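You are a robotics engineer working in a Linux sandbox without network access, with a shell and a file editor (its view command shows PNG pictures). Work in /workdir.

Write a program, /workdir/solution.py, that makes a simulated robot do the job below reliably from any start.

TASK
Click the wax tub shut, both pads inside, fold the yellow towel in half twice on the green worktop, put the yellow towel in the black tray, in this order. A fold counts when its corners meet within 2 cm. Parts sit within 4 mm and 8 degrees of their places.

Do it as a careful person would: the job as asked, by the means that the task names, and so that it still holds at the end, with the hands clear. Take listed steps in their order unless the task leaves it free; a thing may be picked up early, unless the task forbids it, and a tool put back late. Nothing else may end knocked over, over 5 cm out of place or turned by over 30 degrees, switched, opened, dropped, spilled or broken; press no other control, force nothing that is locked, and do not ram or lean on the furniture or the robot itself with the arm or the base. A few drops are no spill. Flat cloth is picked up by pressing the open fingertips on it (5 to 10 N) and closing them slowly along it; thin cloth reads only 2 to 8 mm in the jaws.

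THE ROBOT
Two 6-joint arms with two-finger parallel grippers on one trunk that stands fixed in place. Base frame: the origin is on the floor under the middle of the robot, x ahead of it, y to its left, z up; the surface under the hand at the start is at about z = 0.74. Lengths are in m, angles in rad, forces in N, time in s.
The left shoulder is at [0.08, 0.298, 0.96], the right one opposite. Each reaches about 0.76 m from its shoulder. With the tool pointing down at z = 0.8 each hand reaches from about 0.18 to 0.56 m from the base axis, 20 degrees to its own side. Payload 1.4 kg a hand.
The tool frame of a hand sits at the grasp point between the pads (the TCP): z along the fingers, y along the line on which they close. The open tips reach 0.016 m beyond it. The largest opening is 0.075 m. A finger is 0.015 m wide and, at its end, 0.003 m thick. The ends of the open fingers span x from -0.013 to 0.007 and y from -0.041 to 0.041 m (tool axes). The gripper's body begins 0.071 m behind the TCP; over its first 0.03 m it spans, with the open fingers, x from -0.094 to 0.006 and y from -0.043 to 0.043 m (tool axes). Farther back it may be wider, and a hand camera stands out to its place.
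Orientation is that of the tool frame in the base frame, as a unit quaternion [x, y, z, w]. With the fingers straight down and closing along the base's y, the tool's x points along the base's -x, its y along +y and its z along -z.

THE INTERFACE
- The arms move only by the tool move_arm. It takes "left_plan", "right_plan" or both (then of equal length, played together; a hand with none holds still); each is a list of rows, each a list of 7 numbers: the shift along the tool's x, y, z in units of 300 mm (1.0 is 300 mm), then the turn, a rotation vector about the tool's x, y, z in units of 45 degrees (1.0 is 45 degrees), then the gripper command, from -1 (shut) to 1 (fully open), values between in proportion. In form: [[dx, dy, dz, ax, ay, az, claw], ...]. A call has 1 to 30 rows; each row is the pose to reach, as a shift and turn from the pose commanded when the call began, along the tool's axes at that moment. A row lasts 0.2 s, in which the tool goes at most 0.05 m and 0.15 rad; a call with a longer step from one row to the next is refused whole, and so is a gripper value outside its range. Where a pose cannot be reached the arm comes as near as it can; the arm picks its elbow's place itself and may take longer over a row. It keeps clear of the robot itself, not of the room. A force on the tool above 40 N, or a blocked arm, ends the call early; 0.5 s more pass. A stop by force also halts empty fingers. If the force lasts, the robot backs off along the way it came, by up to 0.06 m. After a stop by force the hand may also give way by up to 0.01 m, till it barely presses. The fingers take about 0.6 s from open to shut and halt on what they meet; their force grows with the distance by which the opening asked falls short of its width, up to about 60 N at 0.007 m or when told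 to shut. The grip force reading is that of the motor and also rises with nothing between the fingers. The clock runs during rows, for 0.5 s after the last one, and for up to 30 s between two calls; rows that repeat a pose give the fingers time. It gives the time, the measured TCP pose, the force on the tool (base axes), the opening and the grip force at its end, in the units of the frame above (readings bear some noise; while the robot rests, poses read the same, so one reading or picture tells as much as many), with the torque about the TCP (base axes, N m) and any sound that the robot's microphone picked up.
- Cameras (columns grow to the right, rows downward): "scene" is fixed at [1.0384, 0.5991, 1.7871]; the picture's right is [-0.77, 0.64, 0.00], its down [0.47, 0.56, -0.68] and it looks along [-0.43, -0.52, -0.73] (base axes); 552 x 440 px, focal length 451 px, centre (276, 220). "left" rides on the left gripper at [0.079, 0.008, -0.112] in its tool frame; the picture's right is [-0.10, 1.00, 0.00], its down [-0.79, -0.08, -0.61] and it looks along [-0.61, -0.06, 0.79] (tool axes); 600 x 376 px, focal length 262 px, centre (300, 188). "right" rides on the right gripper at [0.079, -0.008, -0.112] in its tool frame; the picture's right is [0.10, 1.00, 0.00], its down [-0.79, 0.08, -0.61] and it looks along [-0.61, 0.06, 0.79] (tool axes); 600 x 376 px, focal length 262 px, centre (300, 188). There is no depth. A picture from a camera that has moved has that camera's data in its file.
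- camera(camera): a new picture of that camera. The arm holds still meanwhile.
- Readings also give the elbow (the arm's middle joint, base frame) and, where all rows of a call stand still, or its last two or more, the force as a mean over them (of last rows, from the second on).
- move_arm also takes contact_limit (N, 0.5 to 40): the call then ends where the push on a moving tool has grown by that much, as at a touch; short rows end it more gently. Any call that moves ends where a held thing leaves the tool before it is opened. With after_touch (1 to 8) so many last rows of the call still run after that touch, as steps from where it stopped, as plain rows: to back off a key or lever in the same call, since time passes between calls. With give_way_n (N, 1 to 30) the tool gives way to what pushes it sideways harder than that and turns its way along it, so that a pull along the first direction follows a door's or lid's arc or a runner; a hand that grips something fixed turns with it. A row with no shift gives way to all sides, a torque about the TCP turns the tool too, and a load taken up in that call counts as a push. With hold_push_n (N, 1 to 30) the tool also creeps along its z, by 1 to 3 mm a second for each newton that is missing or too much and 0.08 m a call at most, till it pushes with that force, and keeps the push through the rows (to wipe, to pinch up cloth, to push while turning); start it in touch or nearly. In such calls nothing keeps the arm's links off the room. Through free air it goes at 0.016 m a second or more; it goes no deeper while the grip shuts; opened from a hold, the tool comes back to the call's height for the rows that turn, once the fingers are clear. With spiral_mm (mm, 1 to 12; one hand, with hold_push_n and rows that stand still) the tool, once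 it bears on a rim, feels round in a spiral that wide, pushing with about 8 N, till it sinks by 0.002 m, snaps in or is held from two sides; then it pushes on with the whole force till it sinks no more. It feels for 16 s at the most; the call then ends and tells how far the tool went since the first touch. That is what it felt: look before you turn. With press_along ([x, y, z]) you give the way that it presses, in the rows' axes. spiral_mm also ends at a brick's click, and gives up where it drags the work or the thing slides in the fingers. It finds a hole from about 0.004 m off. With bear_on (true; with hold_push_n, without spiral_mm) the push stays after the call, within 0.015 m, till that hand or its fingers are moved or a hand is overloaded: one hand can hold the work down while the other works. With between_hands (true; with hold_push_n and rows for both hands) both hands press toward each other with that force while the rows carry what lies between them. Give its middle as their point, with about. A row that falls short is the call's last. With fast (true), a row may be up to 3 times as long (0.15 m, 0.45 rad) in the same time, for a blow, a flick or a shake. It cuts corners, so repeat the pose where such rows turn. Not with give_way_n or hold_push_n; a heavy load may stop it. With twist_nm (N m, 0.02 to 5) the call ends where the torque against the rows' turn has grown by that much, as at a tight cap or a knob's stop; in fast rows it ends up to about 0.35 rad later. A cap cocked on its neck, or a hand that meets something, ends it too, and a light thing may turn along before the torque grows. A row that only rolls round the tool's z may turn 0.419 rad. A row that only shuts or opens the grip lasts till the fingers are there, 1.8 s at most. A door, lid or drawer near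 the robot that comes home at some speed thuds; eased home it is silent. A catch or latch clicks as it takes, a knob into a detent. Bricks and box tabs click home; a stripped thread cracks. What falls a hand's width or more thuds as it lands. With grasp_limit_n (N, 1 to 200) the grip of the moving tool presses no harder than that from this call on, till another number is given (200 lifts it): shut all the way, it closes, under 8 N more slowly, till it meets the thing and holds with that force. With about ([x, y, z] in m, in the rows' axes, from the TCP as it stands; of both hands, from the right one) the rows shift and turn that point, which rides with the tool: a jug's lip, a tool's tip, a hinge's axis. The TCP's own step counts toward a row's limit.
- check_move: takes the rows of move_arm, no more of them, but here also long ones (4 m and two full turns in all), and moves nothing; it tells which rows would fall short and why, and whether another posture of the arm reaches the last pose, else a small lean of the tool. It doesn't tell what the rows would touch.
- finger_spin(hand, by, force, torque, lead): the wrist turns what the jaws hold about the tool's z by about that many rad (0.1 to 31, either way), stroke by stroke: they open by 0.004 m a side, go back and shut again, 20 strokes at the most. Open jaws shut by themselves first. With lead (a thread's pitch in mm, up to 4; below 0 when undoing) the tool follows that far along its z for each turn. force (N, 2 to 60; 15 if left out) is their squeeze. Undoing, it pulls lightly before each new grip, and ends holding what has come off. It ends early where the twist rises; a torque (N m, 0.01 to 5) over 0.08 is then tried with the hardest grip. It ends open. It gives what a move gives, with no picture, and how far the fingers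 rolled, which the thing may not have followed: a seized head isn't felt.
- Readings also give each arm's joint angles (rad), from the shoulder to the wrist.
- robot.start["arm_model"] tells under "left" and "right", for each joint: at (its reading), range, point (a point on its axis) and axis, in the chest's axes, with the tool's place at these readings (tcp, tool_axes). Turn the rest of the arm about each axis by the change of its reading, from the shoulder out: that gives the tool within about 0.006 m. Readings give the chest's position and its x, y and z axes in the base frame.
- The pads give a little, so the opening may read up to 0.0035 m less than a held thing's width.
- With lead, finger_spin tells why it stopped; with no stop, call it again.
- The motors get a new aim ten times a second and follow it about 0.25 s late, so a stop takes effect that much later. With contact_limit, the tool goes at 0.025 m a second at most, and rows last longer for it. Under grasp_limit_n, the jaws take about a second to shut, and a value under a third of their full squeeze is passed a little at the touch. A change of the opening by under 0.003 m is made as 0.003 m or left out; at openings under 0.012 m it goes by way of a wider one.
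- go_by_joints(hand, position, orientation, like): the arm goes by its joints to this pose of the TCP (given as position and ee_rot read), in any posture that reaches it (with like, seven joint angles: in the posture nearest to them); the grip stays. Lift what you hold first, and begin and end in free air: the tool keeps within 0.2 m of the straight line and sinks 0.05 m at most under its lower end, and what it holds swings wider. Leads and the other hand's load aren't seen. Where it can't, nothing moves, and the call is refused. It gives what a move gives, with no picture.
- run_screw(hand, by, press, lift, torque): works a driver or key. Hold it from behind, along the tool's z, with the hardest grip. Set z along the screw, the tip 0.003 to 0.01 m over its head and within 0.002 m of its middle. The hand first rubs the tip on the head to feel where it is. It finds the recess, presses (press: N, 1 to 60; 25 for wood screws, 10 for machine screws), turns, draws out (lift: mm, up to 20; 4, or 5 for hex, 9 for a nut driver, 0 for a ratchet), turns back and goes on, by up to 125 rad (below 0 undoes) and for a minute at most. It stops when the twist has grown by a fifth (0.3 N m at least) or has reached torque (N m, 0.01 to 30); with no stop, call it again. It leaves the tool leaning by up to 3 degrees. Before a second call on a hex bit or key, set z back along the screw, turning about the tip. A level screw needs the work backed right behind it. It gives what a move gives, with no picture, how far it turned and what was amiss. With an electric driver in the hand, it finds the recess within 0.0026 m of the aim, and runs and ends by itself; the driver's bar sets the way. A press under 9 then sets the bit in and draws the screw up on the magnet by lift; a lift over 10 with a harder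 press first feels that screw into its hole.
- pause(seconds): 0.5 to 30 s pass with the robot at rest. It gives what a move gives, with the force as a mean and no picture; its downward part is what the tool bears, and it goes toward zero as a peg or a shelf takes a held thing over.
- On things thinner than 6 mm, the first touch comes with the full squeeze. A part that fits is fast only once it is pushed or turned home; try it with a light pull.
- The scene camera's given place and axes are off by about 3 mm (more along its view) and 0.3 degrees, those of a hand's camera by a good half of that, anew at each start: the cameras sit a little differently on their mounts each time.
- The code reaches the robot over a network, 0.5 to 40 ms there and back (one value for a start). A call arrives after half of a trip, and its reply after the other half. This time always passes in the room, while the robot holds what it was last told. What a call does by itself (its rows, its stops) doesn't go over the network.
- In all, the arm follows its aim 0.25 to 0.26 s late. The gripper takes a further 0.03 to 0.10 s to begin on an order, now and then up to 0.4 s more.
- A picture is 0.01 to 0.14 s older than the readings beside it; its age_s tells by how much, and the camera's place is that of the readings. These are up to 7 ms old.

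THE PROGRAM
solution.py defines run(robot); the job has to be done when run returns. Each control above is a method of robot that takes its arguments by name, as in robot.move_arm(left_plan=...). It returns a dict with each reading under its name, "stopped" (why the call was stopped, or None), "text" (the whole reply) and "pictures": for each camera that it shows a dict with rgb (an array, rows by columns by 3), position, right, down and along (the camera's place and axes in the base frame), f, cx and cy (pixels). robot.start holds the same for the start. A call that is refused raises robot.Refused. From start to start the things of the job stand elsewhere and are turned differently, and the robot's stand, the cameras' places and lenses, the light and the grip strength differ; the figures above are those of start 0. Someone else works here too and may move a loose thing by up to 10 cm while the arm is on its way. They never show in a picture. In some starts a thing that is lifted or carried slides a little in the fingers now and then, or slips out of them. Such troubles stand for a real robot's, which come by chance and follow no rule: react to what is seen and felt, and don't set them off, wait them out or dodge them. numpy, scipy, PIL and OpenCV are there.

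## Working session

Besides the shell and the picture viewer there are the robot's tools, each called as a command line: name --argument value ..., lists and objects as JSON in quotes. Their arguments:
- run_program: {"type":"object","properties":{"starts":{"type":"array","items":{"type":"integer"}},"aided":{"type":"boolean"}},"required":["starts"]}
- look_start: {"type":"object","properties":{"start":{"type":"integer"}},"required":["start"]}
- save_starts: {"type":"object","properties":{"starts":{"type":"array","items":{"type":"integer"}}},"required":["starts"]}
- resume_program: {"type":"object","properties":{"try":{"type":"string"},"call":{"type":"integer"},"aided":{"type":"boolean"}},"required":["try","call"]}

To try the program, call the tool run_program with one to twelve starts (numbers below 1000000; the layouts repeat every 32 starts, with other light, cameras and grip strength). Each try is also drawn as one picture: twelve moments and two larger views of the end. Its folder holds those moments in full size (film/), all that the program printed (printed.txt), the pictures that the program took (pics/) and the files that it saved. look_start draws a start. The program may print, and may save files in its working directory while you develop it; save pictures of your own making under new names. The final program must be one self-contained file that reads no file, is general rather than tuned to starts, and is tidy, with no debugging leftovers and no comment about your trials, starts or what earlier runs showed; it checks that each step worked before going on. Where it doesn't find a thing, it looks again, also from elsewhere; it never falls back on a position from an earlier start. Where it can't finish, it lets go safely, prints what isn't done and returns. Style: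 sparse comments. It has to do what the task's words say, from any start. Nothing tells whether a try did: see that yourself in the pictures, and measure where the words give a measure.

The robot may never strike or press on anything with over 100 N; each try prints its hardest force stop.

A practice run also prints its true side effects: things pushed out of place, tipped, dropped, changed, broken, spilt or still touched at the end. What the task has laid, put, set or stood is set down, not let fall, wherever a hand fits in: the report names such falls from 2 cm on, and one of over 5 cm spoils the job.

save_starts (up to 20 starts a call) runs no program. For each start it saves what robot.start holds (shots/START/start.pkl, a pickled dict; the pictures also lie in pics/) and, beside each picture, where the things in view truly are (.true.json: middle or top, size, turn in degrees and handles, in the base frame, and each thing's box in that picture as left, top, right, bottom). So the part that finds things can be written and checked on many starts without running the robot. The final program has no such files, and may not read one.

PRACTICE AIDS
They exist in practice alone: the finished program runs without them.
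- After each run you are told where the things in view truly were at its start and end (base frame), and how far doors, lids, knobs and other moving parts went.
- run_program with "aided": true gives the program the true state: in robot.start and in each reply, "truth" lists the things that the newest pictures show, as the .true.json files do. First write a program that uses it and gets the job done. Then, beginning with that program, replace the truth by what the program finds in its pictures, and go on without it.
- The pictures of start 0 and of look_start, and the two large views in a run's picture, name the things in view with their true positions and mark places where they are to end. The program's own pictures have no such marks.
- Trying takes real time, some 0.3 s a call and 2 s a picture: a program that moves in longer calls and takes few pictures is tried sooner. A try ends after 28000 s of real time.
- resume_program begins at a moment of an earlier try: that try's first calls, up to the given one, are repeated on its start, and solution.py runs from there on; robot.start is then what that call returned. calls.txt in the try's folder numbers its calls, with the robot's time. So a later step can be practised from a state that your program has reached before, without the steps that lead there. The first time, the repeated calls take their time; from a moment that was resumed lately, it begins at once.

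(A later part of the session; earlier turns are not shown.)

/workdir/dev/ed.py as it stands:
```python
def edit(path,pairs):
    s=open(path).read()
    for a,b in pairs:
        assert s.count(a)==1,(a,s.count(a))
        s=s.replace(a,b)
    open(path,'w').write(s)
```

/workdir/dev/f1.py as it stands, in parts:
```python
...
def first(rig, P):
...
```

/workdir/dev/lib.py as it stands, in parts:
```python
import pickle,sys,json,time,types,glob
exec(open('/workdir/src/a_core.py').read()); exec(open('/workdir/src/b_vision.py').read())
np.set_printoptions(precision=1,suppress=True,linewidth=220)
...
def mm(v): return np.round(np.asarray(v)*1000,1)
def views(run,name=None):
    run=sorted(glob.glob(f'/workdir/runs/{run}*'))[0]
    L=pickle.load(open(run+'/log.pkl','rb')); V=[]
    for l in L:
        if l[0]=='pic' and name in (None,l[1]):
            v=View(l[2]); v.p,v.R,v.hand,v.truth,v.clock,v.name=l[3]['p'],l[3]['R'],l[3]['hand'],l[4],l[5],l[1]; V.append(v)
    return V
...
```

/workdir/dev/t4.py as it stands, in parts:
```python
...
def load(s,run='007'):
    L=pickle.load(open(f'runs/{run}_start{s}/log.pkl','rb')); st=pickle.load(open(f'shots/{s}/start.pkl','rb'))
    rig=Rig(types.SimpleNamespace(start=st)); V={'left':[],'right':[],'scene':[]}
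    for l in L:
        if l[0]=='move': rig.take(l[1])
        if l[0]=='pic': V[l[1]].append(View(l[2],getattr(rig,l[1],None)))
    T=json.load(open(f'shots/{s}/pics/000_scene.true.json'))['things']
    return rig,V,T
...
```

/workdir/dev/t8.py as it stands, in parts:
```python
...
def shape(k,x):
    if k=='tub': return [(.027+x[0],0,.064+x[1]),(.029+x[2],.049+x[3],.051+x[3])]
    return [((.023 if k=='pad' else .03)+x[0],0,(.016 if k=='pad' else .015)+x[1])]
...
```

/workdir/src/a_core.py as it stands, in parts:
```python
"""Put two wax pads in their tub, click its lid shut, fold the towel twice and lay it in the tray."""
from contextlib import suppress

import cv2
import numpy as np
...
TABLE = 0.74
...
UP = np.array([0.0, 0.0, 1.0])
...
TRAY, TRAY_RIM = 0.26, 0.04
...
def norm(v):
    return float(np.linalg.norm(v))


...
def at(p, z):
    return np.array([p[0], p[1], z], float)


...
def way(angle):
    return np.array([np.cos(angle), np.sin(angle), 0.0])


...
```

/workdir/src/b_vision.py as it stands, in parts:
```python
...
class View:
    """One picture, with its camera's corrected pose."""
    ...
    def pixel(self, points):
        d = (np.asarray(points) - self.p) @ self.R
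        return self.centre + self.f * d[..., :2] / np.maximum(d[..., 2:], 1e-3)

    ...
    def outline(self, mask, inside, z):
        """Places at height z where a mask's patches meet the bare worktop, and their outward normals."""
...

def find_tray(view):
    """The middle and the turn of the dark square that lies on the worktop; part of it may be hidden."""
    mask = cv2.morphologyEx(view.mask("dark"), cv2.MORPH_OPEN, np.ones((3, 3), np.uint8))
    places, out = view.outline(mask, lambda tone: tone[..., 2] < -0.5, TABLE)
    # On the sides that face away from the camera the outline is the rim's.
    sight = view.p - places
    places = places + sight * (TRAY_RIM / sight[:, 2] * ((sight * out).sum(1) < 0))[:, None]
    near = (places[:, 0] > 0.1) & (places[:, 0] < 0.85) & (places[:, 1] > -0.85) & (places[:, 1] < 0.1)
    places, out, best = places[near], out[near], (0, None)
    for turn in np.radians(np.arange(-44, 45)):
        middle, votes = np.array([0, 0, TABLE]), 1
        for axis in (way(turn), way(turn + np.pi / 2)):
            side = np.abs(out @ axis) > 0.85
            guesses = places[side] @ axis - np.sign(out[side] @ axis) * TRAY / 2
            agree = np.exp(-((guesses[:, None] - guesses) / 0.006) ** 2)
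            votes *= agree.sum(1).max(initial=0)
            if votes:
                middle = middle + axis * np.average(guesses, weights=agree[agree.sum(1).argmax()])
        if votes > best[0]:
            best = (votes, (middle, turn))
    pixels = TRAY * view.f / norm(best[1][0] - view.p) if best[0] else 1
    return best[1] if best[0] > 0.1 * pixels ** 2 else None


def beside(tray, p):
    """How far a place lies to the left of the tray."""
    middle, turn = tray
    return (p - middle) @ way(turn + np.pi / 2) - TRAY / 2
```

```bash
cd /workdir; cat > dev/trayset.py <<'E'
exec(open('/workdir/dev/lib.py').read())
S=[]
for d in sorted(glob.glob('/workdir/runs/03[4689]_*')):
    try: L=pickle.load(open(d+'/log.pkl','rb'))
    except Exception: continue
    T=None
    for l in L:
        if l[0]=='pic' and l[4]:
            t=[t for t in l[4] if t['name']=='black tray']
            if t: T=t[0]; break
    if not T: continue
    P=[l for l in L if l[0]=='pic']
    sc=[l for l in P if l[1]=='scene']; ri=[l for l in P if l[1]=='right']; le=[l for l in P if l[1]=='left']
    for l in sc[:1]+sc[-6:]+ri[:3]+ri[-5:]+le[:1]:
        S.append((d.split('/')[-1],l[1],l[5],l[2],l[3]['p'],l[3]['R'],l[3]['hand'],T))
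for d in glob.glob('/workdir/shots/*'):
    st=pickle.load(open(d+'/start.pkl','rb'))
    T=[t for t in (lambda j: j if isinstance(j,list) else j['things'])(json.load(open(d+'/pics/000_scene.true.json'))) if t['name']=='black tray']
    if T:
        v=View(st['pictures']['scene']); S.append((d.split('/')[-1],'scene',0,st['pictures']['scene'],v.p,v.R,None,T[0]))
pickle.dump(S,open('/workdir/dev/trayset.pkl','wb')); print(len(S))
print(sorted({(tuple(s[7]['top'][:2]),s[7]['yaw']) for s in S}))
E
python3 dev/trayset.py
```

```text
791
[((0.36, -0.5), -90.0), ((0.36, -0.45), -90.0), ((0.36, -0.35), -90.0), ((0.36, -0.3), -90.0), ((0.41, -0.5), -90.0), ((0.41, -0.45), -90.0), ((0.41, -0.4), -90.0), ((0.41, -0.35), -90.0), ((0.41, -0.3), -90.0), ((0.46, -0.5), -90.0), ((0.46, -0.4), -90.0), ((0.46, -0.35), -90.0), ((0.46, -0.3), -90.0), ((0.51, -0.45), -90.0), ((0.51, -0.4), -90.0), ((0.51, -0.35), -90.0)]
```

```bash
cd /workdir; cat dev/ed.py; python3 - <<'E'
exec(open('dev/ed.py').read())
s=open('src/b_vision.py').read()
a=s.index('def find_tray'); b=s.index('def beside')
new='''def peaks(values, width, count=3):
    """The places where values crowd, the densest first."""
    found = []
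    while len(values) > 5 and len(found) < count:
        near = np.exp(-((values[:, None] - values) / width) ** 2)
        found.append(np.average(values, weights=near[near.sum(1).argmax()]))
        values = values[np.abs(values - found[-1]) > 3 * width]
    return found


def find_tray(view):
    """The middle and the turn of the dark square that lies on the worktop; part of it may be hidden."""
    mask = cv2.morphologyEx(view.mask("dark"), cv2.MORPH_OPEN, np.ones((3, 3), np.uint8))
    places, out = view.outline(mask, lambda tone: tone[..., 2] < -0.5, TABLE)
    # On the sides that face away from the camera the outline is the rim's.
    sight = view.p - places
    places = places + sight * (TRAY_RIM / sight[:, 2] * ((sight * out).sum(1) < 0))[:, None]
    near = np.flatnonzero((places[:, 0] > 0.1) & (places[:, 0] < 0.85) & (places[:, 1] > -0.85) & (places[:, 1] < 0.1))
    near, options = near[::1 + len(near) // 500], []
    for turn in np.radians(np.arange(-44, 45)):
        axes = np.array([way(turn), way(turn + np.pi / 2)])
        spots, faces = places[near] @ axes.T, out[near] @ axes.T
        guesses = np.where(np.abs(faces) > 0.85, spots - np.sign(faces) * TRAY / 2, np.inf)
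        for middle in product(*(peaks(column[np.isfinite(column)], 0.006) for column in guesses.T)):
            fits = np.exp(-((guesses - middle) / 0.006) ** 2) * (np.abs(spots - middle)[:, ::-1] < TRAY / 2)
            if min(np.ptp(spots[fits[:, k] > 0.5, 1 - k]) if fits[:, k].max() > 0.5 else 0 for k in (0, 1)) > 0.08:
                options.append((fits.sum(0).prod(), at(middle @ axes, TABLE), turn))
    for _, middle, turn in sorted(options, key=lambda option: -option[0])[:20]:
        rim = np.array([middle + UP * 0.02 + way(turn + a) * TRAY * 0.62 for a in np.radians([45, 135, 225, 315])])
        inside = cv2.fillConvexPoly(np.zeros_like(mask), view.pixel(rim).clip(-1e4, 1e4).astype(np.int32), 1) > 0
        if middle[0] > 0.25 and inside.any() and view.mask("green")[inside].mean() < 0.04 and mask[inside].mean() > 0.25:
            return middle, turn
    return None


'''
open('src/b_vision.py','w').write(s[:a]+new+s[b:])
edit('src/a_core.py',[('from contextlib import suppress\n','from contextlib import suppress\nfrom itertools import product\n')])
E
cat > dev/trayeval.py <<'E'
exec(open('/workdir/dev/lib.py').read())
S=pickle.load(open('/workdir/dev/trayset.pkl','rb'))
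import collections
C=collections.Counter(); E=collections.defaultdict(list); tt=[]
for i,(run,cam,clock,pic,p,R,hand,T) in enumerate(S):
    v=View(pic); v.p,v.R=p,R
    t=time.time(); f=find_tray(v); tt.append(time.time()-t)
    if f is None:
        C[cam,'none']+=1
        if cam=='scene': print('NONE',i,run,cam,round(clock,1))
        continue
    e=f[0][:2]-T['top'][:2]
    if norm(e)>0.015 or abs(f[1])>0.07: C[cam,'bad']+=1; print('BAD',i,run,cam,round(clock,1),mm(e),round(np.degrees(f[1])))
    else: C[cam,'ok']+=1; E[cam].append(np.r_[e*1000,np.degrees(f[1])])
print(C); print(np.mean(tt),np.max(tt))
for c in E: print(c,np.mean(E[c],0),np.std(E[c],0),np.abs(E[c]).max(0))
E
time python3 dev/trayeval.py
```

```text
def edit(path,pairs):
    s=open(path).read()
    for a,b in pairs:
        assert s.count(a)==1,(a,s.count(a))
        s=s.replace(a,b)
    open(path,'w').write(s)
NONE 6 034_start0 scene 118.1
BAD 8 034_start0 right 4.8 [11.7  5.2] 6
BAD 15 034_start0 left 2.2 [13.6 37.4] 4
NONE 22 034_start10 scene 115.4
BAD 31 034_start10 left 1.8 [ 17.7 -21. ] 0
BAD 35 034_start11 right 2.2 [-13.3  -7.4] -2
BAD 37 034_start11 right 8.6 [-13.5  -7.8] -2
BAD 38 034_start11 right 2.2 [-13.3  -7.4] -2
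BAD 40 034_start11 right 8.6 [-13.5  -7.8] -2
BAD 43 034_start11 left 2.2 [ -4.5 -30.9] 1
NONE 50 034_start13 scene 125.5
BAD 51 034_start13 right 1.8 [-11.7  16.5] -5
BAD 53 034_start13 right 8.0 [-6.7 24.8] -7
BAD 59 034_start13 left 1.8 [-26.2   3.8] -3
BAD 70 034_start15 right 102.9 [258.5  91.8] 42
BAD 75 034_start15 left 2.4 [-16.2 -28.4] -1
BAD 83 034_start17 right 2.0 [23.2  9.4] 5
BAD 85 034_start17 right 8.2 [19.8  6. ] 5
BAD 100 034_start2 right 4.8 [ 6.8 -2.8] 5
BAD 107 034_start2 left 2.2 [ -1.8 -63.8] -3
BAD 115 034_start23 right 2.2 [21.1  7.2] 0
BAD 116 034_start23 right 4.9 [19.7  5. ] 3
BAD 117 034_start23 right 8.5 [21.9  1.7] -1
BAD 121 034_start23 right 156.9 [-19.7  -3.8] -7
BAD 123 034_start23 left 2.2 [-13.3  26.8] 11
NONE 130 034_start27 scene 118.3
BAD 137 034_start27 right 115.9 [-14.6   0.6] -7
BAD 139 034_start27 left 3.2 [-23.7  33.3] -1
NONE 146 034_start28 scene 129.8
BAD 147 034_start28 right 2.2 [15.9 -6.5] 1
BAD 148 034_start28 right 5.0 [18.3  3.1] 7
BAD 149 034_start28 right 8.8 [  6.7 -19.1] -1
BAD 150 034_start28 right 121.5 [260.5 101. ] 44
BAD 155 034_start28 left 2.2 [-19.   41.7] 0
BAD 162 034_start6 scene 126.7 [-4.   4.5] 9
BAD 171 034_start6 left 3.0 [17.  35.8] 6
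NONE 175 034_start7 scene 112.3
NONE 176 034_start7 scene 113.7
NONE 177 034_start7 scene 115.6
NONE 178 034_start7 scene 117.8
BAD 179 034_start7 right 3.2 [-24.   1.] -1
BAD 185 034_start7 right 115.6 [373.2 -78.7] -18
BAD 187 034_start7 left 3.2 [  3.6 -77.8] 0
BAD 198 036_start128 left 0.0 [-30.5  58.6] 2
BAD 202 036_start129 scene 223.9 [ 1.4 -9.5] 9
NONE 203 036_start129 scene 234.5
NONE 204 036_start129 scene 236.7
NONE 205 036_start129 scene 236.7
BAD 206 036_start129 right 0.0 [-33.8  12.6] -5
BAD 207 036_start129 right 3.3 [-13.9  19.5] -7
BAD 209 036_start129 right 196.8 [339.3 258.1] -8
BAD 210 036_start129 right 217.8 [178.8 310.2] -39
NONE 219 036_start130 scene 301.7
NONE 220 036_start130 scene 303.7
NONE 221 036_start130 scene 303.7
BAD 225 036_start130 right 272.7 [342.2 257.5] -8
BAD 226 036_start130 right 284.8 [177.8 306.6] -38
BAD 227 036_start130 right 290.8 [-13.1  -0.5] 5
BAD 238 036_start131 right 0.0 [-38.1  19.5] -5
BAD 240 036_start131 right 6.1 [16.7 -3.2] 4
BAD 242 036_start131 right 214.9 [215.2 316.8] -27
NONE 250 036_start132 scene 244.9
NONE 251 036_start132 scene 250.8
NONE 252 036_start132 scene 252.9
NONE 253 036_start132 scene 252.9
BAD 254 036_start132 right 0.0 [-17.4 -19.2] -1
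BAD 255 036_start132 right 3.3 [-20.1  -9.5] -2
BAD 258 036_start132 right 238.0 [223.6 369.3] -41
NONE 267 036_start133 scene 249.6
NONE 268 036_start133 scene 251.3
NONE 269 036_start133 scene 251.3
BAD 270 036_start133 right 0.0 [-20.4  -6.4] -3
BAD 273 036_start133 right 208.4 [481.8 238.1] -11
BAD 277 036_start133 right 249.6 [ 433.5 -100.9] -17
BAD 286 036_start134 right 0.0 [-15.8  17.8] -3
BAD 290 036_start134 right 258.5 [172.3 284.5] -36
BAD 299 036_start135 scene 245.9 [4.6 9.7] 10
NONE 300 036_start135 scene 248.0
BAD 301 036_start135 scene 248.0 [3.2 6.7] -8
BAD 302 036_start135 right 0.0 [-24.9  -5.9] -1
BAD 303 036_start135 right 3.2 [-17.8   0.3] -1
BAD 306 036_start135 right 233.3 [215.8 371.6] -38
NONE 315 036_start136 scene 233.4
NONE 316 036_start136 scene 235.6
NONE 317 036_start136 scene 235.6
BAD 318 036_start136 right 0.0 [-35.9  17.1] -1
BAD 330 036_start137 scene 218.7 [  4.8 -38.5] 34
NONE 331 036_start137 scene 229.3
NONE 332 036_start137 scene 230.9
NONE 333 036_start137 scene 230.9
BAD 334 036_start137 right 0.0 [ 27.1 -35.8] 2
BAD 335 036_start137 right 2.3 [ -2.9 -20.2] 2
BAD 337 036_start137 right 199.0 [438.4 255.2] -9
BAD 338 036_start137 right 212.7 [292.8 303.9] -40
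NONE 346 036_start138 scene 289.5
NONE 347 036_start138 scene 295.9
NONE 348 036_start138 scene 297.7
NONE 349 036_start138 scene 297.7
BAD 350 036_start138 right 0.0 [-20.5  17.6] -4
BAD 353 036_start138 right 264.3 [449.5 178. ] -19
BAD 354 036_start138 right 283.6 [280.9 260.1] 42
BAD 366 036_start139 right 0.0 [-15.8 -15.2] -2
BAD 369 036_start139 right 193.2 [410.7 260.8] -7
BAD 370 036_start139 right 209.4 [319.1 288.5] -18
NONE 378 038_start128 scene 198.3
NONE 379 038_start128 scene 204.6
NONE 380 038_start128 scene 206.5
NONE 381 038_start128 scene 206.5
BAD 385 038_start128 right 174.6 [326.2 237. ] -13
BAD 386 038_start128 right 192.1 [202.  277.2] -44
BAD 390 038_start128 left 0.0 [-30.5  58.6] 2
BAD 398 038_start140 right 0.0 [21.2 -3.6] 2
BAD 400 038_start140 right 4.7 [12.3  0.2] 5
BAD 401 038_start140 right 183.2 [394.2 197.4] -17
BAD 402 038_start140 right 201.2 [312.9 245. ] 8
BAD 406 038_start140 left 0.0 [-38.2  13.6] -3
NONE 411 038_start141 scene 227.5
BAD 412 038_start141 scene 229.5 [ 1.2 -8.8] 10
NONE 413 038_start141 scene 229.5
BAD 414 038_start141 right 0.0 [-21.8  44.1] -6
BAD 415 038_start141 right 1.9 [-11.3  13.3] -6
BAD 417 038_start141 right 198.0 [-15.1  -5.3] 0
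BAD 418 038_start141 right 210.5 [244.3 219.5] -33
BAD 422 038_start141 left 0.0 [-38.6   2.4] -2
BAD 427 038_start142 scene 216.5 [-11.1  -7.5] 8
BAD 428 038_start142 scene 218.3 [-10.9  -5.5] 7
NONE 429 038_start142 scene 218.3
BAD 433 038_start142 right 186.9 [424.6 292.7] -2
BAD 446 038_start143 right 0.0 [-2.8 26.7] 0
BAD 449 038_start143 right 197.5 [460.3 304.8] -8
BAD 450 038_start143 right 210.3 [303.4 352.3] -39
NONE 458 038_start144 scene 219.3
NONE 459 038_start144 scene 225.7
NONE 460 038_start144 scene 227.5
NONE 461 038_start144 scene 227.5
BAD 462 038_start144 right 0.0 [-26.5 -15.3] 0
BAD 463 038_start144 right 1.9 [-29.3 -10.4] -1
BAD 465 038_start144 right 201.9 [413.8 203.9] -15
BAD 478 038_start145 right 0.0 [31.8 16.2] 5
BAD 479 038_start145 right 2.0 [25.   8.7] 5
BAD 483 038_start145 right 199.8 [-17.2  -0.3] 4
BAD 494 038_start146 right 0.0 [-17.6  -4.1] 0
BAD 497 038_start146 right 195.4 [415.7 229.7] -12
BAD 498 038_start146 right 209.8 [247.3 296.3] -41
NONE 506 038_start147 scene 266.5
NONE 507 038_start147 scene 272.4
NONE 508 038_start147 scene 274.8
NONE 509 038_start147 scene 274.8
BAD 510 038_start147 right 0.0 [11.9  9.2] 4
BAD 512 038_start147 right 5.7 [7.9 3. ] 6
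BAD 517 038_start147 right 272.4 [49.4 10.9] -30
BAD 523 038_start148 scene 235.0 [ 0.1 -6.2] 8
BAD 526 038_start148 right 0.0 [-23.9  -6.8] 0
BAD 527 038_start148 right 2.0 [-20.6  -1.2] -1
BAD 529 038_start148 right 206.3 [417.3 224.9] -12
BAD 530 038_start148 right 218.4 [280.1 270.7] -43
BAD 540 038_start149 scene 234.0 [-3.1  3.5] 6
BAD 541 038_start149 scene 234.0 [-2.5 -2.1] 5
BAD 542 038_start149 right 0.0 [ -2.  -17.2] 5
BAD 543 038_start149 right 2.2 [-21.   -0.3] 2
BAD 544 038_start149 right 4.8 [1.7 0.9] 7
BAD 561 038_start150 right 190.8 [471.8 268.5] -7
BAD 562 038_start150 right 203.2 [314.  318.3] -38
NONE 570 039_start132 scene 117.5
NONE 571 039_start132 scene 128.5
NONE 572 039_start132 scene 130.7
NONE 573 039_start132 scene 130.7
BAD 574 039_start132 right 0.0 [-17.4 -19.1] -1
BAD 575 039_start132 right 3.3 [-20.3  -9.5] -2
BAD 578 039_start132 right 110.9 [224.3 370. ] -37
NONE 586 039_start133 scene 137.9
NONE 587 039_start133 scene 148.9
NONE 588 039_start133 scene 150.5
NONE 589 039_start133 scene 150.5
BAD 590 039_start133 right 0.0 [-20.4  -6.4] -3
BAD 593 039_start133 right 115.4 [470.9 274.6] -7
BAD 595 039_start133 right 137.9 [-15.    1.7] 3
BAD 596 039_start133 right 139.9 [ 38.3 -10. ] -35
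BAD 597 039_start133 right 148.9 [435.4 -99.6] -17
NONE 602 039_start137 scene 126.0
BAD 606 039_start137 right 0.0 [ 27.1 -35.7] 2
BAD 607 039_start137 right 2.2 [ -2.8 -20. ] 2
BAD 609 039_start137 right 108.6 [458.8 279.6] -6
BAD 610 039_start137 right 119.6 [304.4 325.2] -36
NONE 618 039_start144 scene 117.2
NONE 619 039_start144 scene 128.0
BAD 620 039_start144 scene 129.8 [-10.4  11.6] -10
NONE 621 039_start144 scene 129.8
BAD 622 039_start144 right 0.0 [-26.6 -15.2] -1
BAD 623 039_start144 right 1.9 [-29.3 -10.4] -1
BAD 625 039_start144 right 99.8 [399.7 201.9] -16
BAD 638 039_start145 right 0.0 [31.8 16.2] 5
BAD 639 039_start145 right 2.0 [24.9  9.2] 5
BAD 643 039_start145 right 125.6 [-19.6   0.9] 5
BAD 654 039_start148 right 0.0 [-23.9  -6.8] 0
BAD 655 039_start148 right 2.1 [-20.7  -1. ] -1
BAD 657 039_start148 right 103.1 [423.1 249.5] -9
BAD 673 039_start150 right 85.5 [457.3 238.2] -11
BAD 674 039_start150 right 98.2 [300.3 298.1] -41
BAD 676 039_start150 right 106.3 [146.6   1.9] -17
BAD 686 039_start154 right 0.0 [ 10.1 -14.4] 3
BAD 688 039_start154 right 4.9 [9.3 1.2] 7
BAD 689 039_start154 right 92.7 [395.2 243.4] -10
BAD 695 039_start155 scene 0.0 [ 4.8 22.3] 0
BAD 702 039_start155 right 0.0 [ 12.2 -18.2] -5
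BAD 703 039_start155 right 3.3 [  4.8 -15.7] -1
BAD 704 039_start155 right 5.9 [12.8  1.2] 8
BAD 706 039_start155 right 88.8 [420.3 261.3] -12
BAD 707 039_start155 right 99.9 [280.2 317.6] -44
BAD 718 039_start156 right 0.0 [15.6 -3.8] -1
BAD 719 039_start156 right 2.5 [13.5 -9. ] 1
BAD 720 039_start156 right 5.0 [17.8  1.1] 7
BAD 722 039_start156 right 107.9 [308.9 307.1] -33
BAD 734 039_start157 right 0.0 [ 2.4 18.9] 0
BAD 737 039_start157 right 95.5 [438.  248.8] -11
BAD 750 039_start158 right 0.0 [27.7  1.3] 4
BAD 751 039_start158 right 3.3 [4.2 4.4] 5
BAD 752 039_start158 right 5.9 [11.6  0.8] 5
BAD 753 039_start158 right 85.5 [414.  236.9] -12
BAD 790 28 scene 0 [-17.5   1.4] 0
Counter({('scene', 'ok'): 286, ('right', 'none'): 138, ('right', 'bad'): 131, ('right', 'ok'): 114, ('scene', 'none'): 60, ('left', 'none'): 30, ('left', 'bad'): 15, ('scene', 'bad'): 14, ('left', 'ok'): 3})
0.05645178090757425 0.11289262771606445
scene [-3.7 -0.3  0. ] [3.4 3.2 0.5] [11.7 14.3  4. ]
right [-2.7 -0.7  0.4] [7.  4.6 1.6] [14.6 13.   4. ]
left [-3.2 -0.3 -1. ] [1.  2.1 0. ] [3.9 3.2 1. ]
real	0m51.462s
user	0m50.395s
sys	0m1.279s
```

```bash
cd /workdir; python3 - <<'E'
exec(open('dev/ed.py').read())
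edit('src/b_vision.py',[('''    for _, middle, turn in sorted(options, key=lambda option: -option[0])[:20]:
        rim = np.array([middle + UP * 0.02 + way(turn + a) * TRAY * 0.62 for a in np.radians([45, 135, 225, 315])])
        inside = cv2.fillConvexPoly(np.zeros_like(mask), view.pixel(rim).clip(-1e4, 1e4).astype(np.int32), 1) > 0
        if middle[0] > 0.25 and inside.any() and view.mask("green")[inside].mean() < 0.04 and mask[inside].mean() > 0.25:
            return middle, turn
    return None
''','''    trays = [(middle, turn) for _, middle, turn in sorted(options, key=lambda option: -option[0])[:20] if middle[0] > 0.25]
    return next((tray for tray in trays if shows_tray(view, tray)), None)


def shows_tray(view, tray):
    """Whether the view bears out that the tray lies there: no worktop shows within it."""
    middle, turn = tray
    rim = np.array([middle + UP * 0.02 + way(turn + a) * TRAY * 0.62 for a in np.radians([45, 135, 225, 315])])
    inside = cv2.fillConvexPoly(np.zeros(view.rgb.shape[:2], np.uint8), view.pixel(rim).clip(-1e4, 1e4).astype(np.int32), 1) > 0
    return inside.any() and view.mask("green")[inside].mean() < 0.04
'''),
('''    mask = cv2.morphologyEx(view.mask("dark"), cv2.MORPH_OPEN, np.ones((3, 3), np.uint8))
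    places, out = view.outline(mask, lambda tone: tone[..., 2] < -0.5, TABLE)
''','''    mask = cv2.morphologyEx(view.mask("dark"), cv2.MORPH_OPEN, np.ones((3, 3), np.uint8))
    if view.arm:
        # The hand's own fingers are as dark.
        height, width = mask.shape
        cv2.fillConvexPoly(mask, np.int32([[0, 1], [0.3, 0.35], [0.7, 0.35], [1, 1]] * np.array([width, height])), 0)
    places, out = view.outline(mask, lambda tone: tone[..., 2] < -0.5, TABLE)
''')])
s=open('dev/trayeval.py').read()
s=s.replace("    v=View(pic); v.p,v.R=p,R\n","    if cam!='scene' and clock<12: continue\n    v=View(pic); v.p,v.R=p,R; v.arm=cam!='scene'\n").replace("norm(e)>0.015","norm(e)>0.02")
open('dev/trayeval.py','w').write(s)
E
python3 dev/trayeval.py | tail -50
```

```text
BAD 11 034_start0 right 112.4 [-99.4  -1.5] 0
BAD 87 034_start17 right 114.0 [-98.7   0.1] 0
BAD 261 036_start132 right 250.8 [ 0.8 -7.7] -35
BAD 644 039_start145 right 127.5 [-101.4    3. ] -3
BAD 676 039_start150 right 106.3 [-88.4   0.3] -1
BAD 692 039_start154 right 111.5 [-96.4   4. ] -4
BAD 695 039_start155 scene 0.0 [ 4.8 22.3] 0
BAD 756 039_start158 right 109.8 [-104.     3.5] -2
Counter({('scene', 'ok'): 359, ('right', 'none'): 223, ('right', 'bad'): 7, ('right', 'ok'): 2, ('scene', 'bad'): 1})
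0.04040358235707154 0.08279585838317871
scene [-4.  -0.4  0. ] [3.3 3.1 0.4] [17.5 14.3  2. ]
right [-2.5 -6.8  0. ] [2.  3.1 0. ] [ 4.6 10.   0. ]
```

```bash
cd /workdir; cat > dev/t1.py <<'E'
exec(open('/workdir/dev/lib.py').read())
np.set_printoptions(precision=3)
V=views('039_start155')
for v in V:
    v.arm=v.name!='scene'
    if v.clock>80: print(round(v.clock,1),v.name,find_tray(v))
S=pickle.load(open('/workdir/dev/trayset.pkl','rb'))
import collections
C=collections.Counter()
for i,(run,cam,clock,pic,p,R,hand,T) in enumerate(S):
    if cam!='scene' and clock<12:
        v=View(pic); v.p,v.R=p,R; v.arm=True
        f=find_tray(v)
        C['none' if f is None else 'ok' if norm(f[0][:2]-T['top'][:2])<0.08 else 'bad']+=1
print(C)
E
python3 dev/t1.py; cat dev/cr.py; python3 dev/cr.py 039; python3 dev/cr.py 038
```

```text
82.0 right None
82.0 scene (array([ 0.406, -0.502,  0.74 ]), np.float64(0.0))
84.5 scene (array([ 0.406, -0.503,  0.74 ]), np.float64(0.017453292519943295))
84.5 scene (array([ 0.406, -0.503,  0.74 ]), np.float64(0.017453292519943295))
87.4 right None
88.8 right None
99.9 right None
101.5 scene (array([ 0.405, -0.503,  0.74 ]), np.float64(0.017453292519943295))
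112.3 scene (array([ 0.406, -0.503,  0.74 ]), np.float64(0.017453292519943295))
112.3 scene (array([ 0.406, -0.503,  0.74 ]), np.float64(0.017453292519943295))
112.3 scene (array([ 0.406, -0.503,  0.74 ]), np.float64(0.017453292519943295))
113.7 right (array([ 0.409, -0.504,  0.74 ]), np.float64(0.0))
117.6 right (array([ 0.405, -0.51 ,  0.74 ]), np.float64(0.0))
122.7 left (array([ 0.403, -0.506,  0.74 ]), np.float64(0.017453292519943295))
Counter({'ok': 131, 'none': 66, 'bad': 2})
import sys,glob,re
import numpy as np
tags=sys.argv[2] if len(sys.argv)>2 else 'FOLD1|FOLD2|STOWED'
for d in sorted(sum([glob.glob('/workdir/runs/%s_*'%a) for a in sys.argv[1].split(',')],[])):
    print('==',d.split('/')[-1]); ov=[]
    for l in open(d+'/debug.txt'):
        if re.search('AGAIN|STOP(?!.*left the tool)|VARIANT|THIN',l): print('  ',l[:100].strip())
        m=re.search(r'overhang (\w)\w+ \[(\S+), (\S+)\] radius (\S+)',l)
        if m: ov.append('%s%s%s@%.0f'%(m[1],m[2][:3],'s'*('s' in m[3]),float(m[4])))
        if ' lift |' in l: ov.append('w'+'/'.join(re.findall(r' w (\S+)',l)))
        m=re.search(r' lean (\S+)',l)
        if m: ov.append('lean%.0f'%float(m[1]))
        m=re.search(r' pitch (\S+)',l)
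        if m: ov.append('pitch%.0f'%float(m[1]))
        m=re.search(r'length (\S+)',l)
        if m: ov.append('len'+m[1])
        m=re.search(r'TOWEL (%s) (\[\[.*\]\]) (\S+) (\S+)'%tags,l)
        if m:
            A,B,C,D=np.array(eval(m[2]))
            if np.linalg.norm(C-D)>200: s='A-D %s B-C %s'%(A-D,B-C); mx=max(np.linalg.norm((A-D)[:2]),np.linalg.norm((B-C)[:2]))
            else: s='A%s B%s C%s D@%s'%(A-D,B-D,C-D,D); mx=max(np.linalg.norm((p-q)[:2]) for p in (A,B,C,D) for q in (A,B,C,D))
            print('  %6s max %2.0f %s top %s'%(m[1],mx,re.sub(r'\s+',' ',s),m[3]),' '.join(ov)); ov=[]
    p=open(d+'/printed.txt').read().strip()
    if p: print('   PRINTED',p[-200:])
== 039_start132
   0.0 VARIANT {'notub': 1, 'radius': 0.142, 'low': 0.022}
   FOLD1 max 13 A-D [-6 2 5] B-C [ 5 12 13] top 0.757 w3.7/2.5 l-1@145 r-2@135
   FOLD2 max 13 A[-7 1 5] B[0 7 4] C[ 0 -6 19] D@[504 -59 743] top 0.784 pitch0 w7.4 r2@142 r28@156 r3@140 lean-11
  STOWED max 23 A[-2 -2 5] B[ 9 -1 4] C[ 15 -17 16] D@[ 536 -408 747] top 0.773 w12.4
== 039_start133
   0.0 VARIANT {'notub': 1, 'radius': 0.142, 'low': 0.022}
   FOLD1 max 24 A-D [-5 7 7] B-C [11 21 13] top 0.758 w3.2/2.3 l2@145 r9@135
   FOLD2 max 14 A[-4 7 4] B[-5 10 9] C[-14 0 21] D@[513 51 743] top 0.775 pitch8 w6.8 r9@142 r11@151 r33@159 r9@143 lean-10
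  STOWED max 14 A[-2 5 4] B[5 8 6] C[ 1 -5 19] D@[ 448 -269 747] top 0.774 w12.0
== 039_start137
   0.0 VARIANT {'notub': 1, 'radius': 0.142, 'low': 0.022}
   FOLD1 max 26 A-D [-5 7 12] B-C [16 21 9] top 0.758 w5.0/4.4 l2@145 r10@135
   FOLD2 max 21 A[-4 7 4] B[-8 10 8] C[-21 -2 18] D@[521 50 744] top 0.776 pitch12 w7.0 r3@142 r16@155 r27@160 r1@144 lean-10
  STOWED max 15 A[1 4 5] B[4 8 8] C[-1 -6 19] D@[ 449 -267 747] top 0.775 w12.7
== 039_start144
   0.0 VARIANT {'notub': 1, 'radius': 0.142, 'low': 0.022}
   FOLD1 max 14 A-D [-6 4 12] B-C [ 4 13 4] top 0.76 w4.1/2.7 l-1@145 r-4@135
   FOLD2 max  8 A[-4 5 4] B[ 2 6 10] C[-2 -1 18] D@[504 34 744] top 0.773 pitch8 w6.7 r3@142 r30@155 r6@139 lean-8
  STOWED max 11 A[0 0 6] B[ 9 2 11] C[ 7 -9 18] D@[ 488 -263 747] top 0.776 w12.8
== 039_start145
   0.0 VARIANT {'notub': 1, 'radius': 0.142, 'low': 0.022}
   FOLD1 max 21 A-D [-4 6 4] B-C [14 16 9] top 0.758 w4.7/2.9 l6@145 r19@135 l8@145 r9@119
   FOLD2 max 18 A[-3 6 4] B[-10 12 7] C[-18 0 19] D@[507 24 743] top 0.777 pitch4 w6.4 r10@142 r12@150 r32@157 r8@141 lean-9
  STOWED max 17 A[-1 1 5] B[5 4 8] C[ 4 -13 19] D@[ 553 -267 747] top 0.774 w12.8
== 039_start148
   0.0 VARIANT {'notub': 1, 'radius': 0.142, 'low': 0.022}
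   FOLD1 max 25 A-D [-4 5 4] B-C [16 19 9] top 0.757 w4.1/2.7 l3@145 r9@135
   FOLD2 max 20 A[-4 6 3] B[-10 9 8] C[-20 -3 18] D@[519 -8 744] top 0.78 pitch0 w7.1 r3@142 r30@155 r2@139 lean-10
  STOWED max 16 A[-3 8 3] B[ 0 13 6] C[-6 -2 18] D@[ 504 -325 747] top 0.774 w12.2
== 039_start150
   0.0 VARIANT {'notub': 1}
   FOLD1 max 19 A-D [-5 7 7] B-C [ 9 17 10] top 0.759 w4.9/4.6 l-1@145 r3@135
   FOLD2 max 13 A[-5 8 5] B[-1 7 11] C[-10 -2 19] D@[514 42 743] top 0.771 pitch8 w6.4 r11@131 lean-9
  STOWED max 15 A[0 2 5] B[ 6 4 10] C[ 2 -10 17] D@[ 454 -266 747] top 0.772 w12.2
== 039_start154
   0.0 VARIANT {'notub': 1}
   FOLD1 max 21 A-D [-4 6 5] B-C [12 17 5] top 0.759 w4.2/3.5 l3@145 r9@135
   FOLD2 max 17 A[-6 6 3] B[-5 6 12] C[-17 -2 20] D@[509 97 743] top 0.775 pitch20 w6.4 r3@131 r13@138 lean-11
  STOWED max 16 A[-2 -2 6] B[ 4 -3 10] C[ 2 -16 18] D@[ 496 -201 747] top 0.778 w11.5
== 039_start155
   0.0 VARIANT {'notub': 1}
   FOLD1 max 24 A-D [-6 3 4] B-C [ 9 22 12] top 0.759 w4.4/4.4 l0@145 r1@135
   FOLD2 max 13 A[-6 5 4] B[7 5 0] C[-3 3 16] D@[510 -79 743] top 0.774 pitch0 w6.5 r-11@131 r9@147 lean-11
   107.6 AGAIN the hand is held up
   PRINTED Not done: laying the towel in the tray (the towel, flat and square, can't be found).
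== 039_start156
   0.0 VARIANT {'notub': 1}
   FOLD1 max 25 A-D [-6 6 5] B-C [12 22 11] top 0.757 w4.1/4.1 l4@145 r15@135
   FOLD2 max 17 A[-7 6 3] B[2 2 6] C[-12 -7 17] D@[538 -53 744] top 0.774 pitch4 w7.0 r12@131 lean-11
  STOWED max 14 A[-4 6 4] B[5 4 5] C[-2 -8 18] D@[ 503 -368 747] top 0.774 w11.4
== 039_start157
   0.0 VARIANT {'notub': 1}
   FOLD1 max 21 A-D [-7 4 2] B-C [ 5 20 12] top 0.76 w3.0/3.4 l3@145 r28@135 l2@145 r7@119
   FOLD2 max 21 A[-5 5 3] B[10 -9 6] C[ 2 -12 19] D@[504 99 743] top 0.771 pitch20 w6.1 r12@131 lean-11
  STOWED max 39 A[ 0 -6 6] B[ 14 -28 0] C[ 17 -35 13] D@[ 440 -204 747] top 0.779 w11.0
== 039_start158
   0.0 VARIANT {'notub': 1}
   FOLD1 max 17 A-D [-6 6 11] B-C [ 7 15 7] top 0.76 w3.9/3.4 l-5@145 r1@135
   FOLD2 max 14 A[-4 7 4] B[ 2 2 10] C[-3 -7 19] D@[508 48 744] top 0.771 pitch12 w6.2 r12@131 lean-11
  STOWED max 17 A[-3 5 5] B[7 5 8] C[ 7 -9 17] D@[ 492 -264 747] top 0.773 w12.3
== 038_start128
   0.0 VARIANT {}
   FOLD1 max 14 A-D [-4 3 8] B-C [ 1 14 6] top 0.76 w3.7/3.0 l-8@135 r5@135 l0@146 r3@135
   FOLD2 max 12 A[-4 3 5] B[-6 0 11] C[-4 -9 17] D@[502 -5 743] top 0.77 pitch0 w6.7 rNon@128 lean-11
  STOWED max 14 A[-3 3 5] B[-2 3 11] C[ 1 -10 17] D@[ 549 -316 747] top 0.773 w11.5
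== 038_start140
   0.0 VARIANT {}
   FOLD1 max 18 A-D [-1 4 7] B-C [ 8 16 13] top 0.758 w4.9/3.9 l-25@135 rNon@135 l16@151 r6@135
   FOLD2 max 11 A[1 4 5] B[6 4 9] C[-3 -2 21] D@[511 75 743] top 0.772 pitch20 w7.0 r4@128 lean-11
  STOWED max 14 A[-1 7 4] B[ 5 11 6] C[ 2 -3 18] D@[ 498 -225 747] top 0.772 w12.0
== 038_start141
   0.0 VARIANT {}
   FOLD1 max  9 A-D [-2 2 12] B-C [ 0 9 11] top 0.758 w4.0/2.6 lNon@135 r6@135 l5@146 r7@135
   FOLD2 max 11 A[0 2 5] B[4 7 9] C[ 2 -4 18] D@[507 73 743] top 0.775 pitch16 w7.6 r12@128 lean-10
  STOWED max 19 A[ 4 -1 5] B[13 3 3] C[ 16 -10 15] D@[ 543 -229 747] top 0.777 w11.6
== 038_start142
   0.0 VARIANT {}
   FOLD1 max 16 A-D [0 2 7] B-C [-4 16 10] top 0.76 w4.0/2.4 l-14@135 r9@135 l19@150 r16@135
   FOLD2 max 12 A[0 2 5] B[-9 2 11] C[-7 -8 20] D@[521 -48 743] top 0.77 pitch0 w8.8 r-16@128 lean-11
  STOWED max 17 A[0 3 5] B[-7 9 7] C[-2 -7 18] D@[ 504 -367 747] top 0.773 w12.0
== 038_start143
   0.0 VARIANT {}
   FOLD1 max 17 A-D [-1 8 10] B-C [ 4 17 11] top 0.758 w3.8/3.5 l-9@135 r3@135 l7@148 r5@135
   FOLD2 max 14 A[-1 7 4] B[-1 8 10] C[-6 -5 19] D@[513 -72 743] top 0.767 pitch0 w7.5 r10@128 rNon@117 lean-11
  STOWED max 17 A[-1 8 4] B[ 1 12 9] C[ 0 -5 18] D@[ 448 -418 747] top 0.772 w12.5
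== 038_start144
   0.0 VARIANT {}
   56.0 AGAIN the pad needs another grip
   FOLD1 max 15 A-D [-14 4 15] B-C [ 1 12 8] top 0.761 w5.0/3.4 l-4@135 r2@135
   FOLD2 max 21 A[-11 6 5] B[-1 3 8] C[ 0 -12 15] D@[514 31 744] top 0.779 pitch8 w7.3 r18@128 lean-9
  STOWED max 29 A[-4 0 5] B[13 -8 5] C[ 14 -23 11] D@[ 497 -274 748] top 0.78 w13.8
== 038_start145
   0.0 VARIANT {}
   FOLD1 max 20 A-D [-7 5 5] B-C [11 17 12] top 0.758 w4.9/4.6 l3@135 rNon@135
   FOLD2 max 15 A[-6 5 3] B[-7 4 9] C[-14 -5 18] D@[502 25 744] top 0.775 pitch4 w6.6 r-11@128 lean-11
  STOWED max 18 A[-5 1 5] B[ 4 -3 6] C[ 3 -15 17] D@[ 550 -266 747] top 0.774 w12.7
== 038_start146
   0.0 VARIANT {}
   FOLD1 max 15 A-D [ 1 3 10] B-C [ 1 15 5] top 0.76 w4.1/2.4 l-18@135 r-5@135 l6@151 r1@141
   FOLD2 max 11 A[2 3 6] B[-4 -1 13] C[-5 -6 19] D@[511 -55 743] top 0.77 pitch0 w6.2 r-4@128 lean-10
  STOWED max 11 A[4 1 6] B[ 3 2 12] C[ 3 -9 18] D@[ 505 -370 747] top 0.775 w12.5
== 038_start147
   0.0 VARIANT {}
   33.2 AGAIN the pad needs another grip
   78.2 AGAIN the pad has moved
   97.4 AGAIN the pad needs another grip
   FOLD1 max 16 A-D [-7 1 5] B-C [ 0 16 15] top 0.76 w3.0/3.7 l2@135 r1@135
   FOLD2 max 12 A[-6 2 5] B[-6 0 11] C[-9 -8 20] D@[534 -49 743] top 0.77 pitch4 w6.9 rNon@128 lean-11
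  STOWED max 16 A[-5 3 5] B[-2 -1 10] C[ -1 -12 17] D@[ 601 -362 747] top 0.773 w11.1
== 038_start148
   0.0 VARIANT {}
   48.5 AGAIN the pad has moved
   FOLD1 max 13 A-D [-11 5 8] B-C [ 2 13 13] top 0.758 w4.1/3.1 l-3@135 r8@135
   FOLD2 max 21 A[-11 6 5] B[-6 0 8] C[ -4 -14 19] D@[516 -15 744] top 0.773 pitch0 w7.5 r-11@128 lean-11
  STOWED max 37 A[-6 2 5] B[ 6 -15 0] C[ 10 -31 13] D@[ 501 -315 748] top 0.775 w13.3
== 038_start149
   0.0 VARIANT {}
   59.7 AGAIN the pad needs another grip
   FOLD1 max 13 A-D [-1 4 11] B-C [ 0 13 4] top 0.759 w4.2/4.2 l-13@135 rNon@135 l6@151 rNon@135
   FOLD2 max 10 A[1 4 6] B[-3 2 11] C[-1 -6 17] D@[513 -1 743] top 0.771 pitch4 w6.1 r-13@128 lean-10
  STOWED max 13 A[2 5 5] B[ 2 7 11] C[ 5 -6 17] D@[ 504 -317 747] top 0.775 w11.4
== 038_start150
   0.0 VARIANT {}
   FOLD1 max 11 A-D [-7 3 7] B-C [-2 11 15] top 0.76 w3.8/4.9 lNon@135 rNon@135
   FOLD2 max 14 A[-8 3 4] B[-12 7 7] C[-12 -6 18] D@[519 49 744] top 0.772 pitch12 w8.4 r-3@128 lean-11
  STOWED max 17 A[-1 -1 5] B[-2 4 10] C[ 2 -13 18] D@[ 456 -266 747] top 0.774 w12.5
```

```bash
cd /workdir; cat dev/st.py; python3 dev/st.py 036; python3 dev/st.py 038;  python3 dev/st.py 039; cat dev/tags.py
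```

```text
import sys,glob,re
import numpy as np
for d in sorted(sum([glob.glob('/workdir/runs/%s*'%a) for a in sys.argv[1].split(',')],[])):
    t=open(d+'/debug.txt').read(); v=re.search('VARIANT (.*)',t); t=t[t.rfind('find ['):]
    s=''
    for m in re.finditer(r'TOWEL (\w*) (\[\[.*\]\])',t):
        A,B,C,D=np.array(eval(m[2]))
        if m[1] in ('','lift','over','mid','STOWED'): s+=' %s(%d %d %d)'%(m[1],(A-D)[1],(B-D)[1],(C-D)[1])
    print(d.split('/')[-1],v and v[1][-24:],'w',re.findall(r'shut .* w (\S+)',t),s, 'stops',t.count('STOP'))
036_start128 {} w []  stops 0
036_start129 {} w ['13.3']  (-2 1 -13) lift(-2 2 -11) over(1 4 -9) mid(0 2 -11) STOWED(1 3 -12) stops 2
036_start130 {} w ['13.3']  (-1 10 0) lift(-1 9 0) over(1 14 2) mid(1 13 0) STOWED(1 12 -2) stops 0
036_start131 {} w ['11.0']  (1 1 -12) lift(1 1 -11) over(2 7 -8) mid(2 7 -8) STOWED(1 6 -10) stops 0
036_start132 {} w ['13.3']  (-3 10 -10) lift(-3 9 -7) over(-15 5 -15) mid(-14 5 -13) STOWED(-14 5 -15) stops 0
036_start133 {} w ['14.2']  (4 1 -13) lift(4 1 -13) over(-2 -5 -18) mid(-1 -5 -19) STOWED(-2 -5 -20) stops 1
036_start134 {'draw': 1} w ['12.5']  (4 4 -9) lift(4 4 -8) over(5 7 -5) mid(5 6 -7) STOWED(5 7 -9) stops 0
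036_start135 {} w ['11.4']  (2 4 -4) lift(3 5 -3) over(6 12 1) mid(5 11 -1) STOWED(5 11 -2) stops 1
036_start136 {} w ['12.3']  (2 4 -6) lift(2 4 -5) over(5 11 -4) mid(6 11 -4) STOWED(6 11 -6) stops 0
036_start137 {} w ['14.0']  (1 3 -15) lift(1 3 -14) over(3 7 -12) mid(2 6 -15) STOWED(2 6 -15) stops 0
036_start138 {} w ['11.9']  (5 8 -1) lift(4 8 0) over(8 16 5) mid(7 15 2) STOWED(8 15 0) stops 0
036_start139 {} w ['11.3']  (6 5 -6) lift(6 6 -4) over(7 11 -2) mid(6 10 -4) STOWED(6 10 -5) stops 0
038_start128 {} w ['11.5']  (3 0 -9) lift(3 0 -8) over(3 4 -8) mid(3 3 -9) STOWED(3 3 -10) stops 0
038_start140 {} w ['12.2']  (4 4 -2) lift(4 4 -2) over(7 11 1) mid(7 11 -2) STOWED(7 11 -3) stops 1
038_start141 {} w ['12.2']  (2 7 -4) lift(2 7 -4) over(-1 3 -8) mid(-1 3 -9) STOWED(-1 3 -10) stops 0
038_start142 {} w ['12.0']  (2 2 -8) lift(2 3 -7) over(4 10 -4) mid(4 10 -5) STOWED(3 9 -7) stops 0
038_start143 {} w ['12.6']  (7 8 -5) lift(7 8 -5) over(8 12 -3) mid(8 12 -4) STOWED(8 12 -5) stops 0
038_start144 {} w ['13.8']  (6 3 -12) lift(6 3 -11) over(0 -9 -23) mid(-1 -9 -24) STOWED(0 -8 -23) stops 0
038_start145 {} w ['13.0']  (5 4 -5) lift(5 4 -4) over(1 -2 -12) mid(0 -3 -13) STOWED(1 -3 -15) stops 0
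038_start146 {} w ['12.5']  (3 -1 -6) lift(3 0 -6) over(0 1 -7) mid(1 2 -7) STOWED(1 2 -9) stops 0
038_start147 {} w ['11.2']  (2 0 -8) lift(2 0 -7) over(4 0 -10) mid(3 -1 -11) STOWED(3 -1 -12) stops 0
038_start148 {} w ['14.3']  (6 0 -14) lift(6 -1 -14) over(3 -16 -31) mid(3 -15 -30) STOWED(2 -15 -31) stops 0
038_start149 {} w ['11.4']  (4 2 -6) lift(4 3 -6) over(5 7 -5) mid(4 6 -6) STOWED(5 7 -6) stops 0
038_start150 {} w ['12.8']  (3 7 -6) lift(3 7 -6) over(-1 5 -8) mid(-1 4 -9) STOWED(-1 4 -13) stops 0
039_start132 s': 0.142, 'low': 0.022} w ['12.4']  (1 7 -6) lift(2 8 -6) over(-1 -2 -17) mid(-2 -2 -17) STOWED(-2 -1 -17) stops 0
039_start133 s': 0.142, 'low': 0.022} w ['12.1']  (7 10 0) lift(7 10 0) over(5 8 -4) mid(4 7 -5) STOWED(5 8 -5) stops 1
039_start137 s': 0.142, 'low': 0.022} w ['12.8']  (7 10 -2) lift(7 10 -2) over(4 9 -3) mid(4 8 -4) STOWED(4 8 -6) stops 0
039_start144 s': 0.142, 'low': 0.022} w ['12.9']  (5 6 -1) lift(5 6 -2) over(1 2 -7) mid(0 2 -7) STOWED(0 2 -9) stops 0
039_start145 s': 0.142, 'low': 0.022} w ['13.0']  (6 12 0) lift(7 12 0) over(1 5 -11) mid(2 5 -11) STOWED(1 4 -13) stops 0
039_start148 s': 0.142, 'low': 0.022} w ['12.2']  (6 9 -3) lift(5 9 -3) over(9 14 1) mid(9 14 0) STOWED(8 13 -2) stops 1
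039_start150 {'notub': 1} w ['12.2']  (8 7 -2) lift(8 8 -2) over(2 4 -8) mid(3 5 -8) STOWED(2 4 -10) stops 0
039_start154 {'notub': 1} w ['12.2']  (6 6 -2) lift(7 7 -2) over(-2 -3 -16) mid(-2 -3 -17) STOWED(-2 -3 -16) stops 0
039_start155 {'notub': 1} w ['11.7']  (5 5 3) lift(4 4 -1) stops 0
039_start156 {'notub': 1} w ['11.6']  (6 2 -7) lift(6 3 -6) over(8 5 -5) mid(7 4 -8) STOWED(6 4 -8) stops 0
039_start157 {'notub': 1} w ['11.4']  (5 -9 -12) lift(5 -9 -12) over(-6 -30 -32) mid(-6 -28 -33) STOWED(-6 -28 -35) stops 0
039_start158 {'notub': 1} w ['12.6']  (7 2 -7) lift(7 2 -6) over(4 5 -7) mid(5 5 -8) STOWED(5 5 -9) stops 1
# usage: tags.py 'run_dirs glob' TAG cam scale cols  -> picture taken at/after TAG, cropped round the towel for the scene camera
import sys,glob,re,pickle
import numpy as np
from PIL import Image, ImageDraw
ims=[]
for d in sorted(sum([glob.glob('/workdir/runs/%s*'%a) for a in sys.argv[1].split(',')],[])):
    L=pickle.load(open(d+'/log.pkl','rb')); txt=open(d+'/debug.txt').read()
    for tag in sys.argv[2].split(','):
        tag,cam=tag.split(':')
        m=re.findall(r'^ *(\S+) +%s[ |]'%tag,txt,re.M)
        if not m: continue
        t=float(m[-1]); c=[e for e in L if e[0]=='pic' and e[1]==cam and e[5]>=t-0.06]
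        if not c: continue
        e=c[0]; im=Image.fromarray(e[2]['rgb']); S=int(sys.argv[3])
        if cam=='scene':
            T=[x for x in e[4] or [] if x['name']=='yellow towel']
            p=np.array(T[0]['centre']) if T else np.array([.45,-.2,.75]); q=(p-e[3]['p'])@e[3]['R']; u,v=np.array([e[2]['cx'],e[2]['cy']])+e[2]['f']*q[:2]/q[2]
            im=im.crop((int(u-64),int(v-40),int(u+64),int(v+40)))
        im=im.resize((S,int(S*.627)),Image.BICUBIC); ImageDraw.Draw(im).text((3,3),d.split('/')[-1]+' '+tag,fill=(255,0,255)); ims.append(im)
n=int(sys.argv[4]); w,h=ims[0].size
c=Image.new('RGB',(w*n,h*((len(ims)+n-1)//n)))
for k,i in enumerate(ims): c.paste(i,((k%n)*w,(k//n)*h))
c.save('/workdir/dev/v.png')
```

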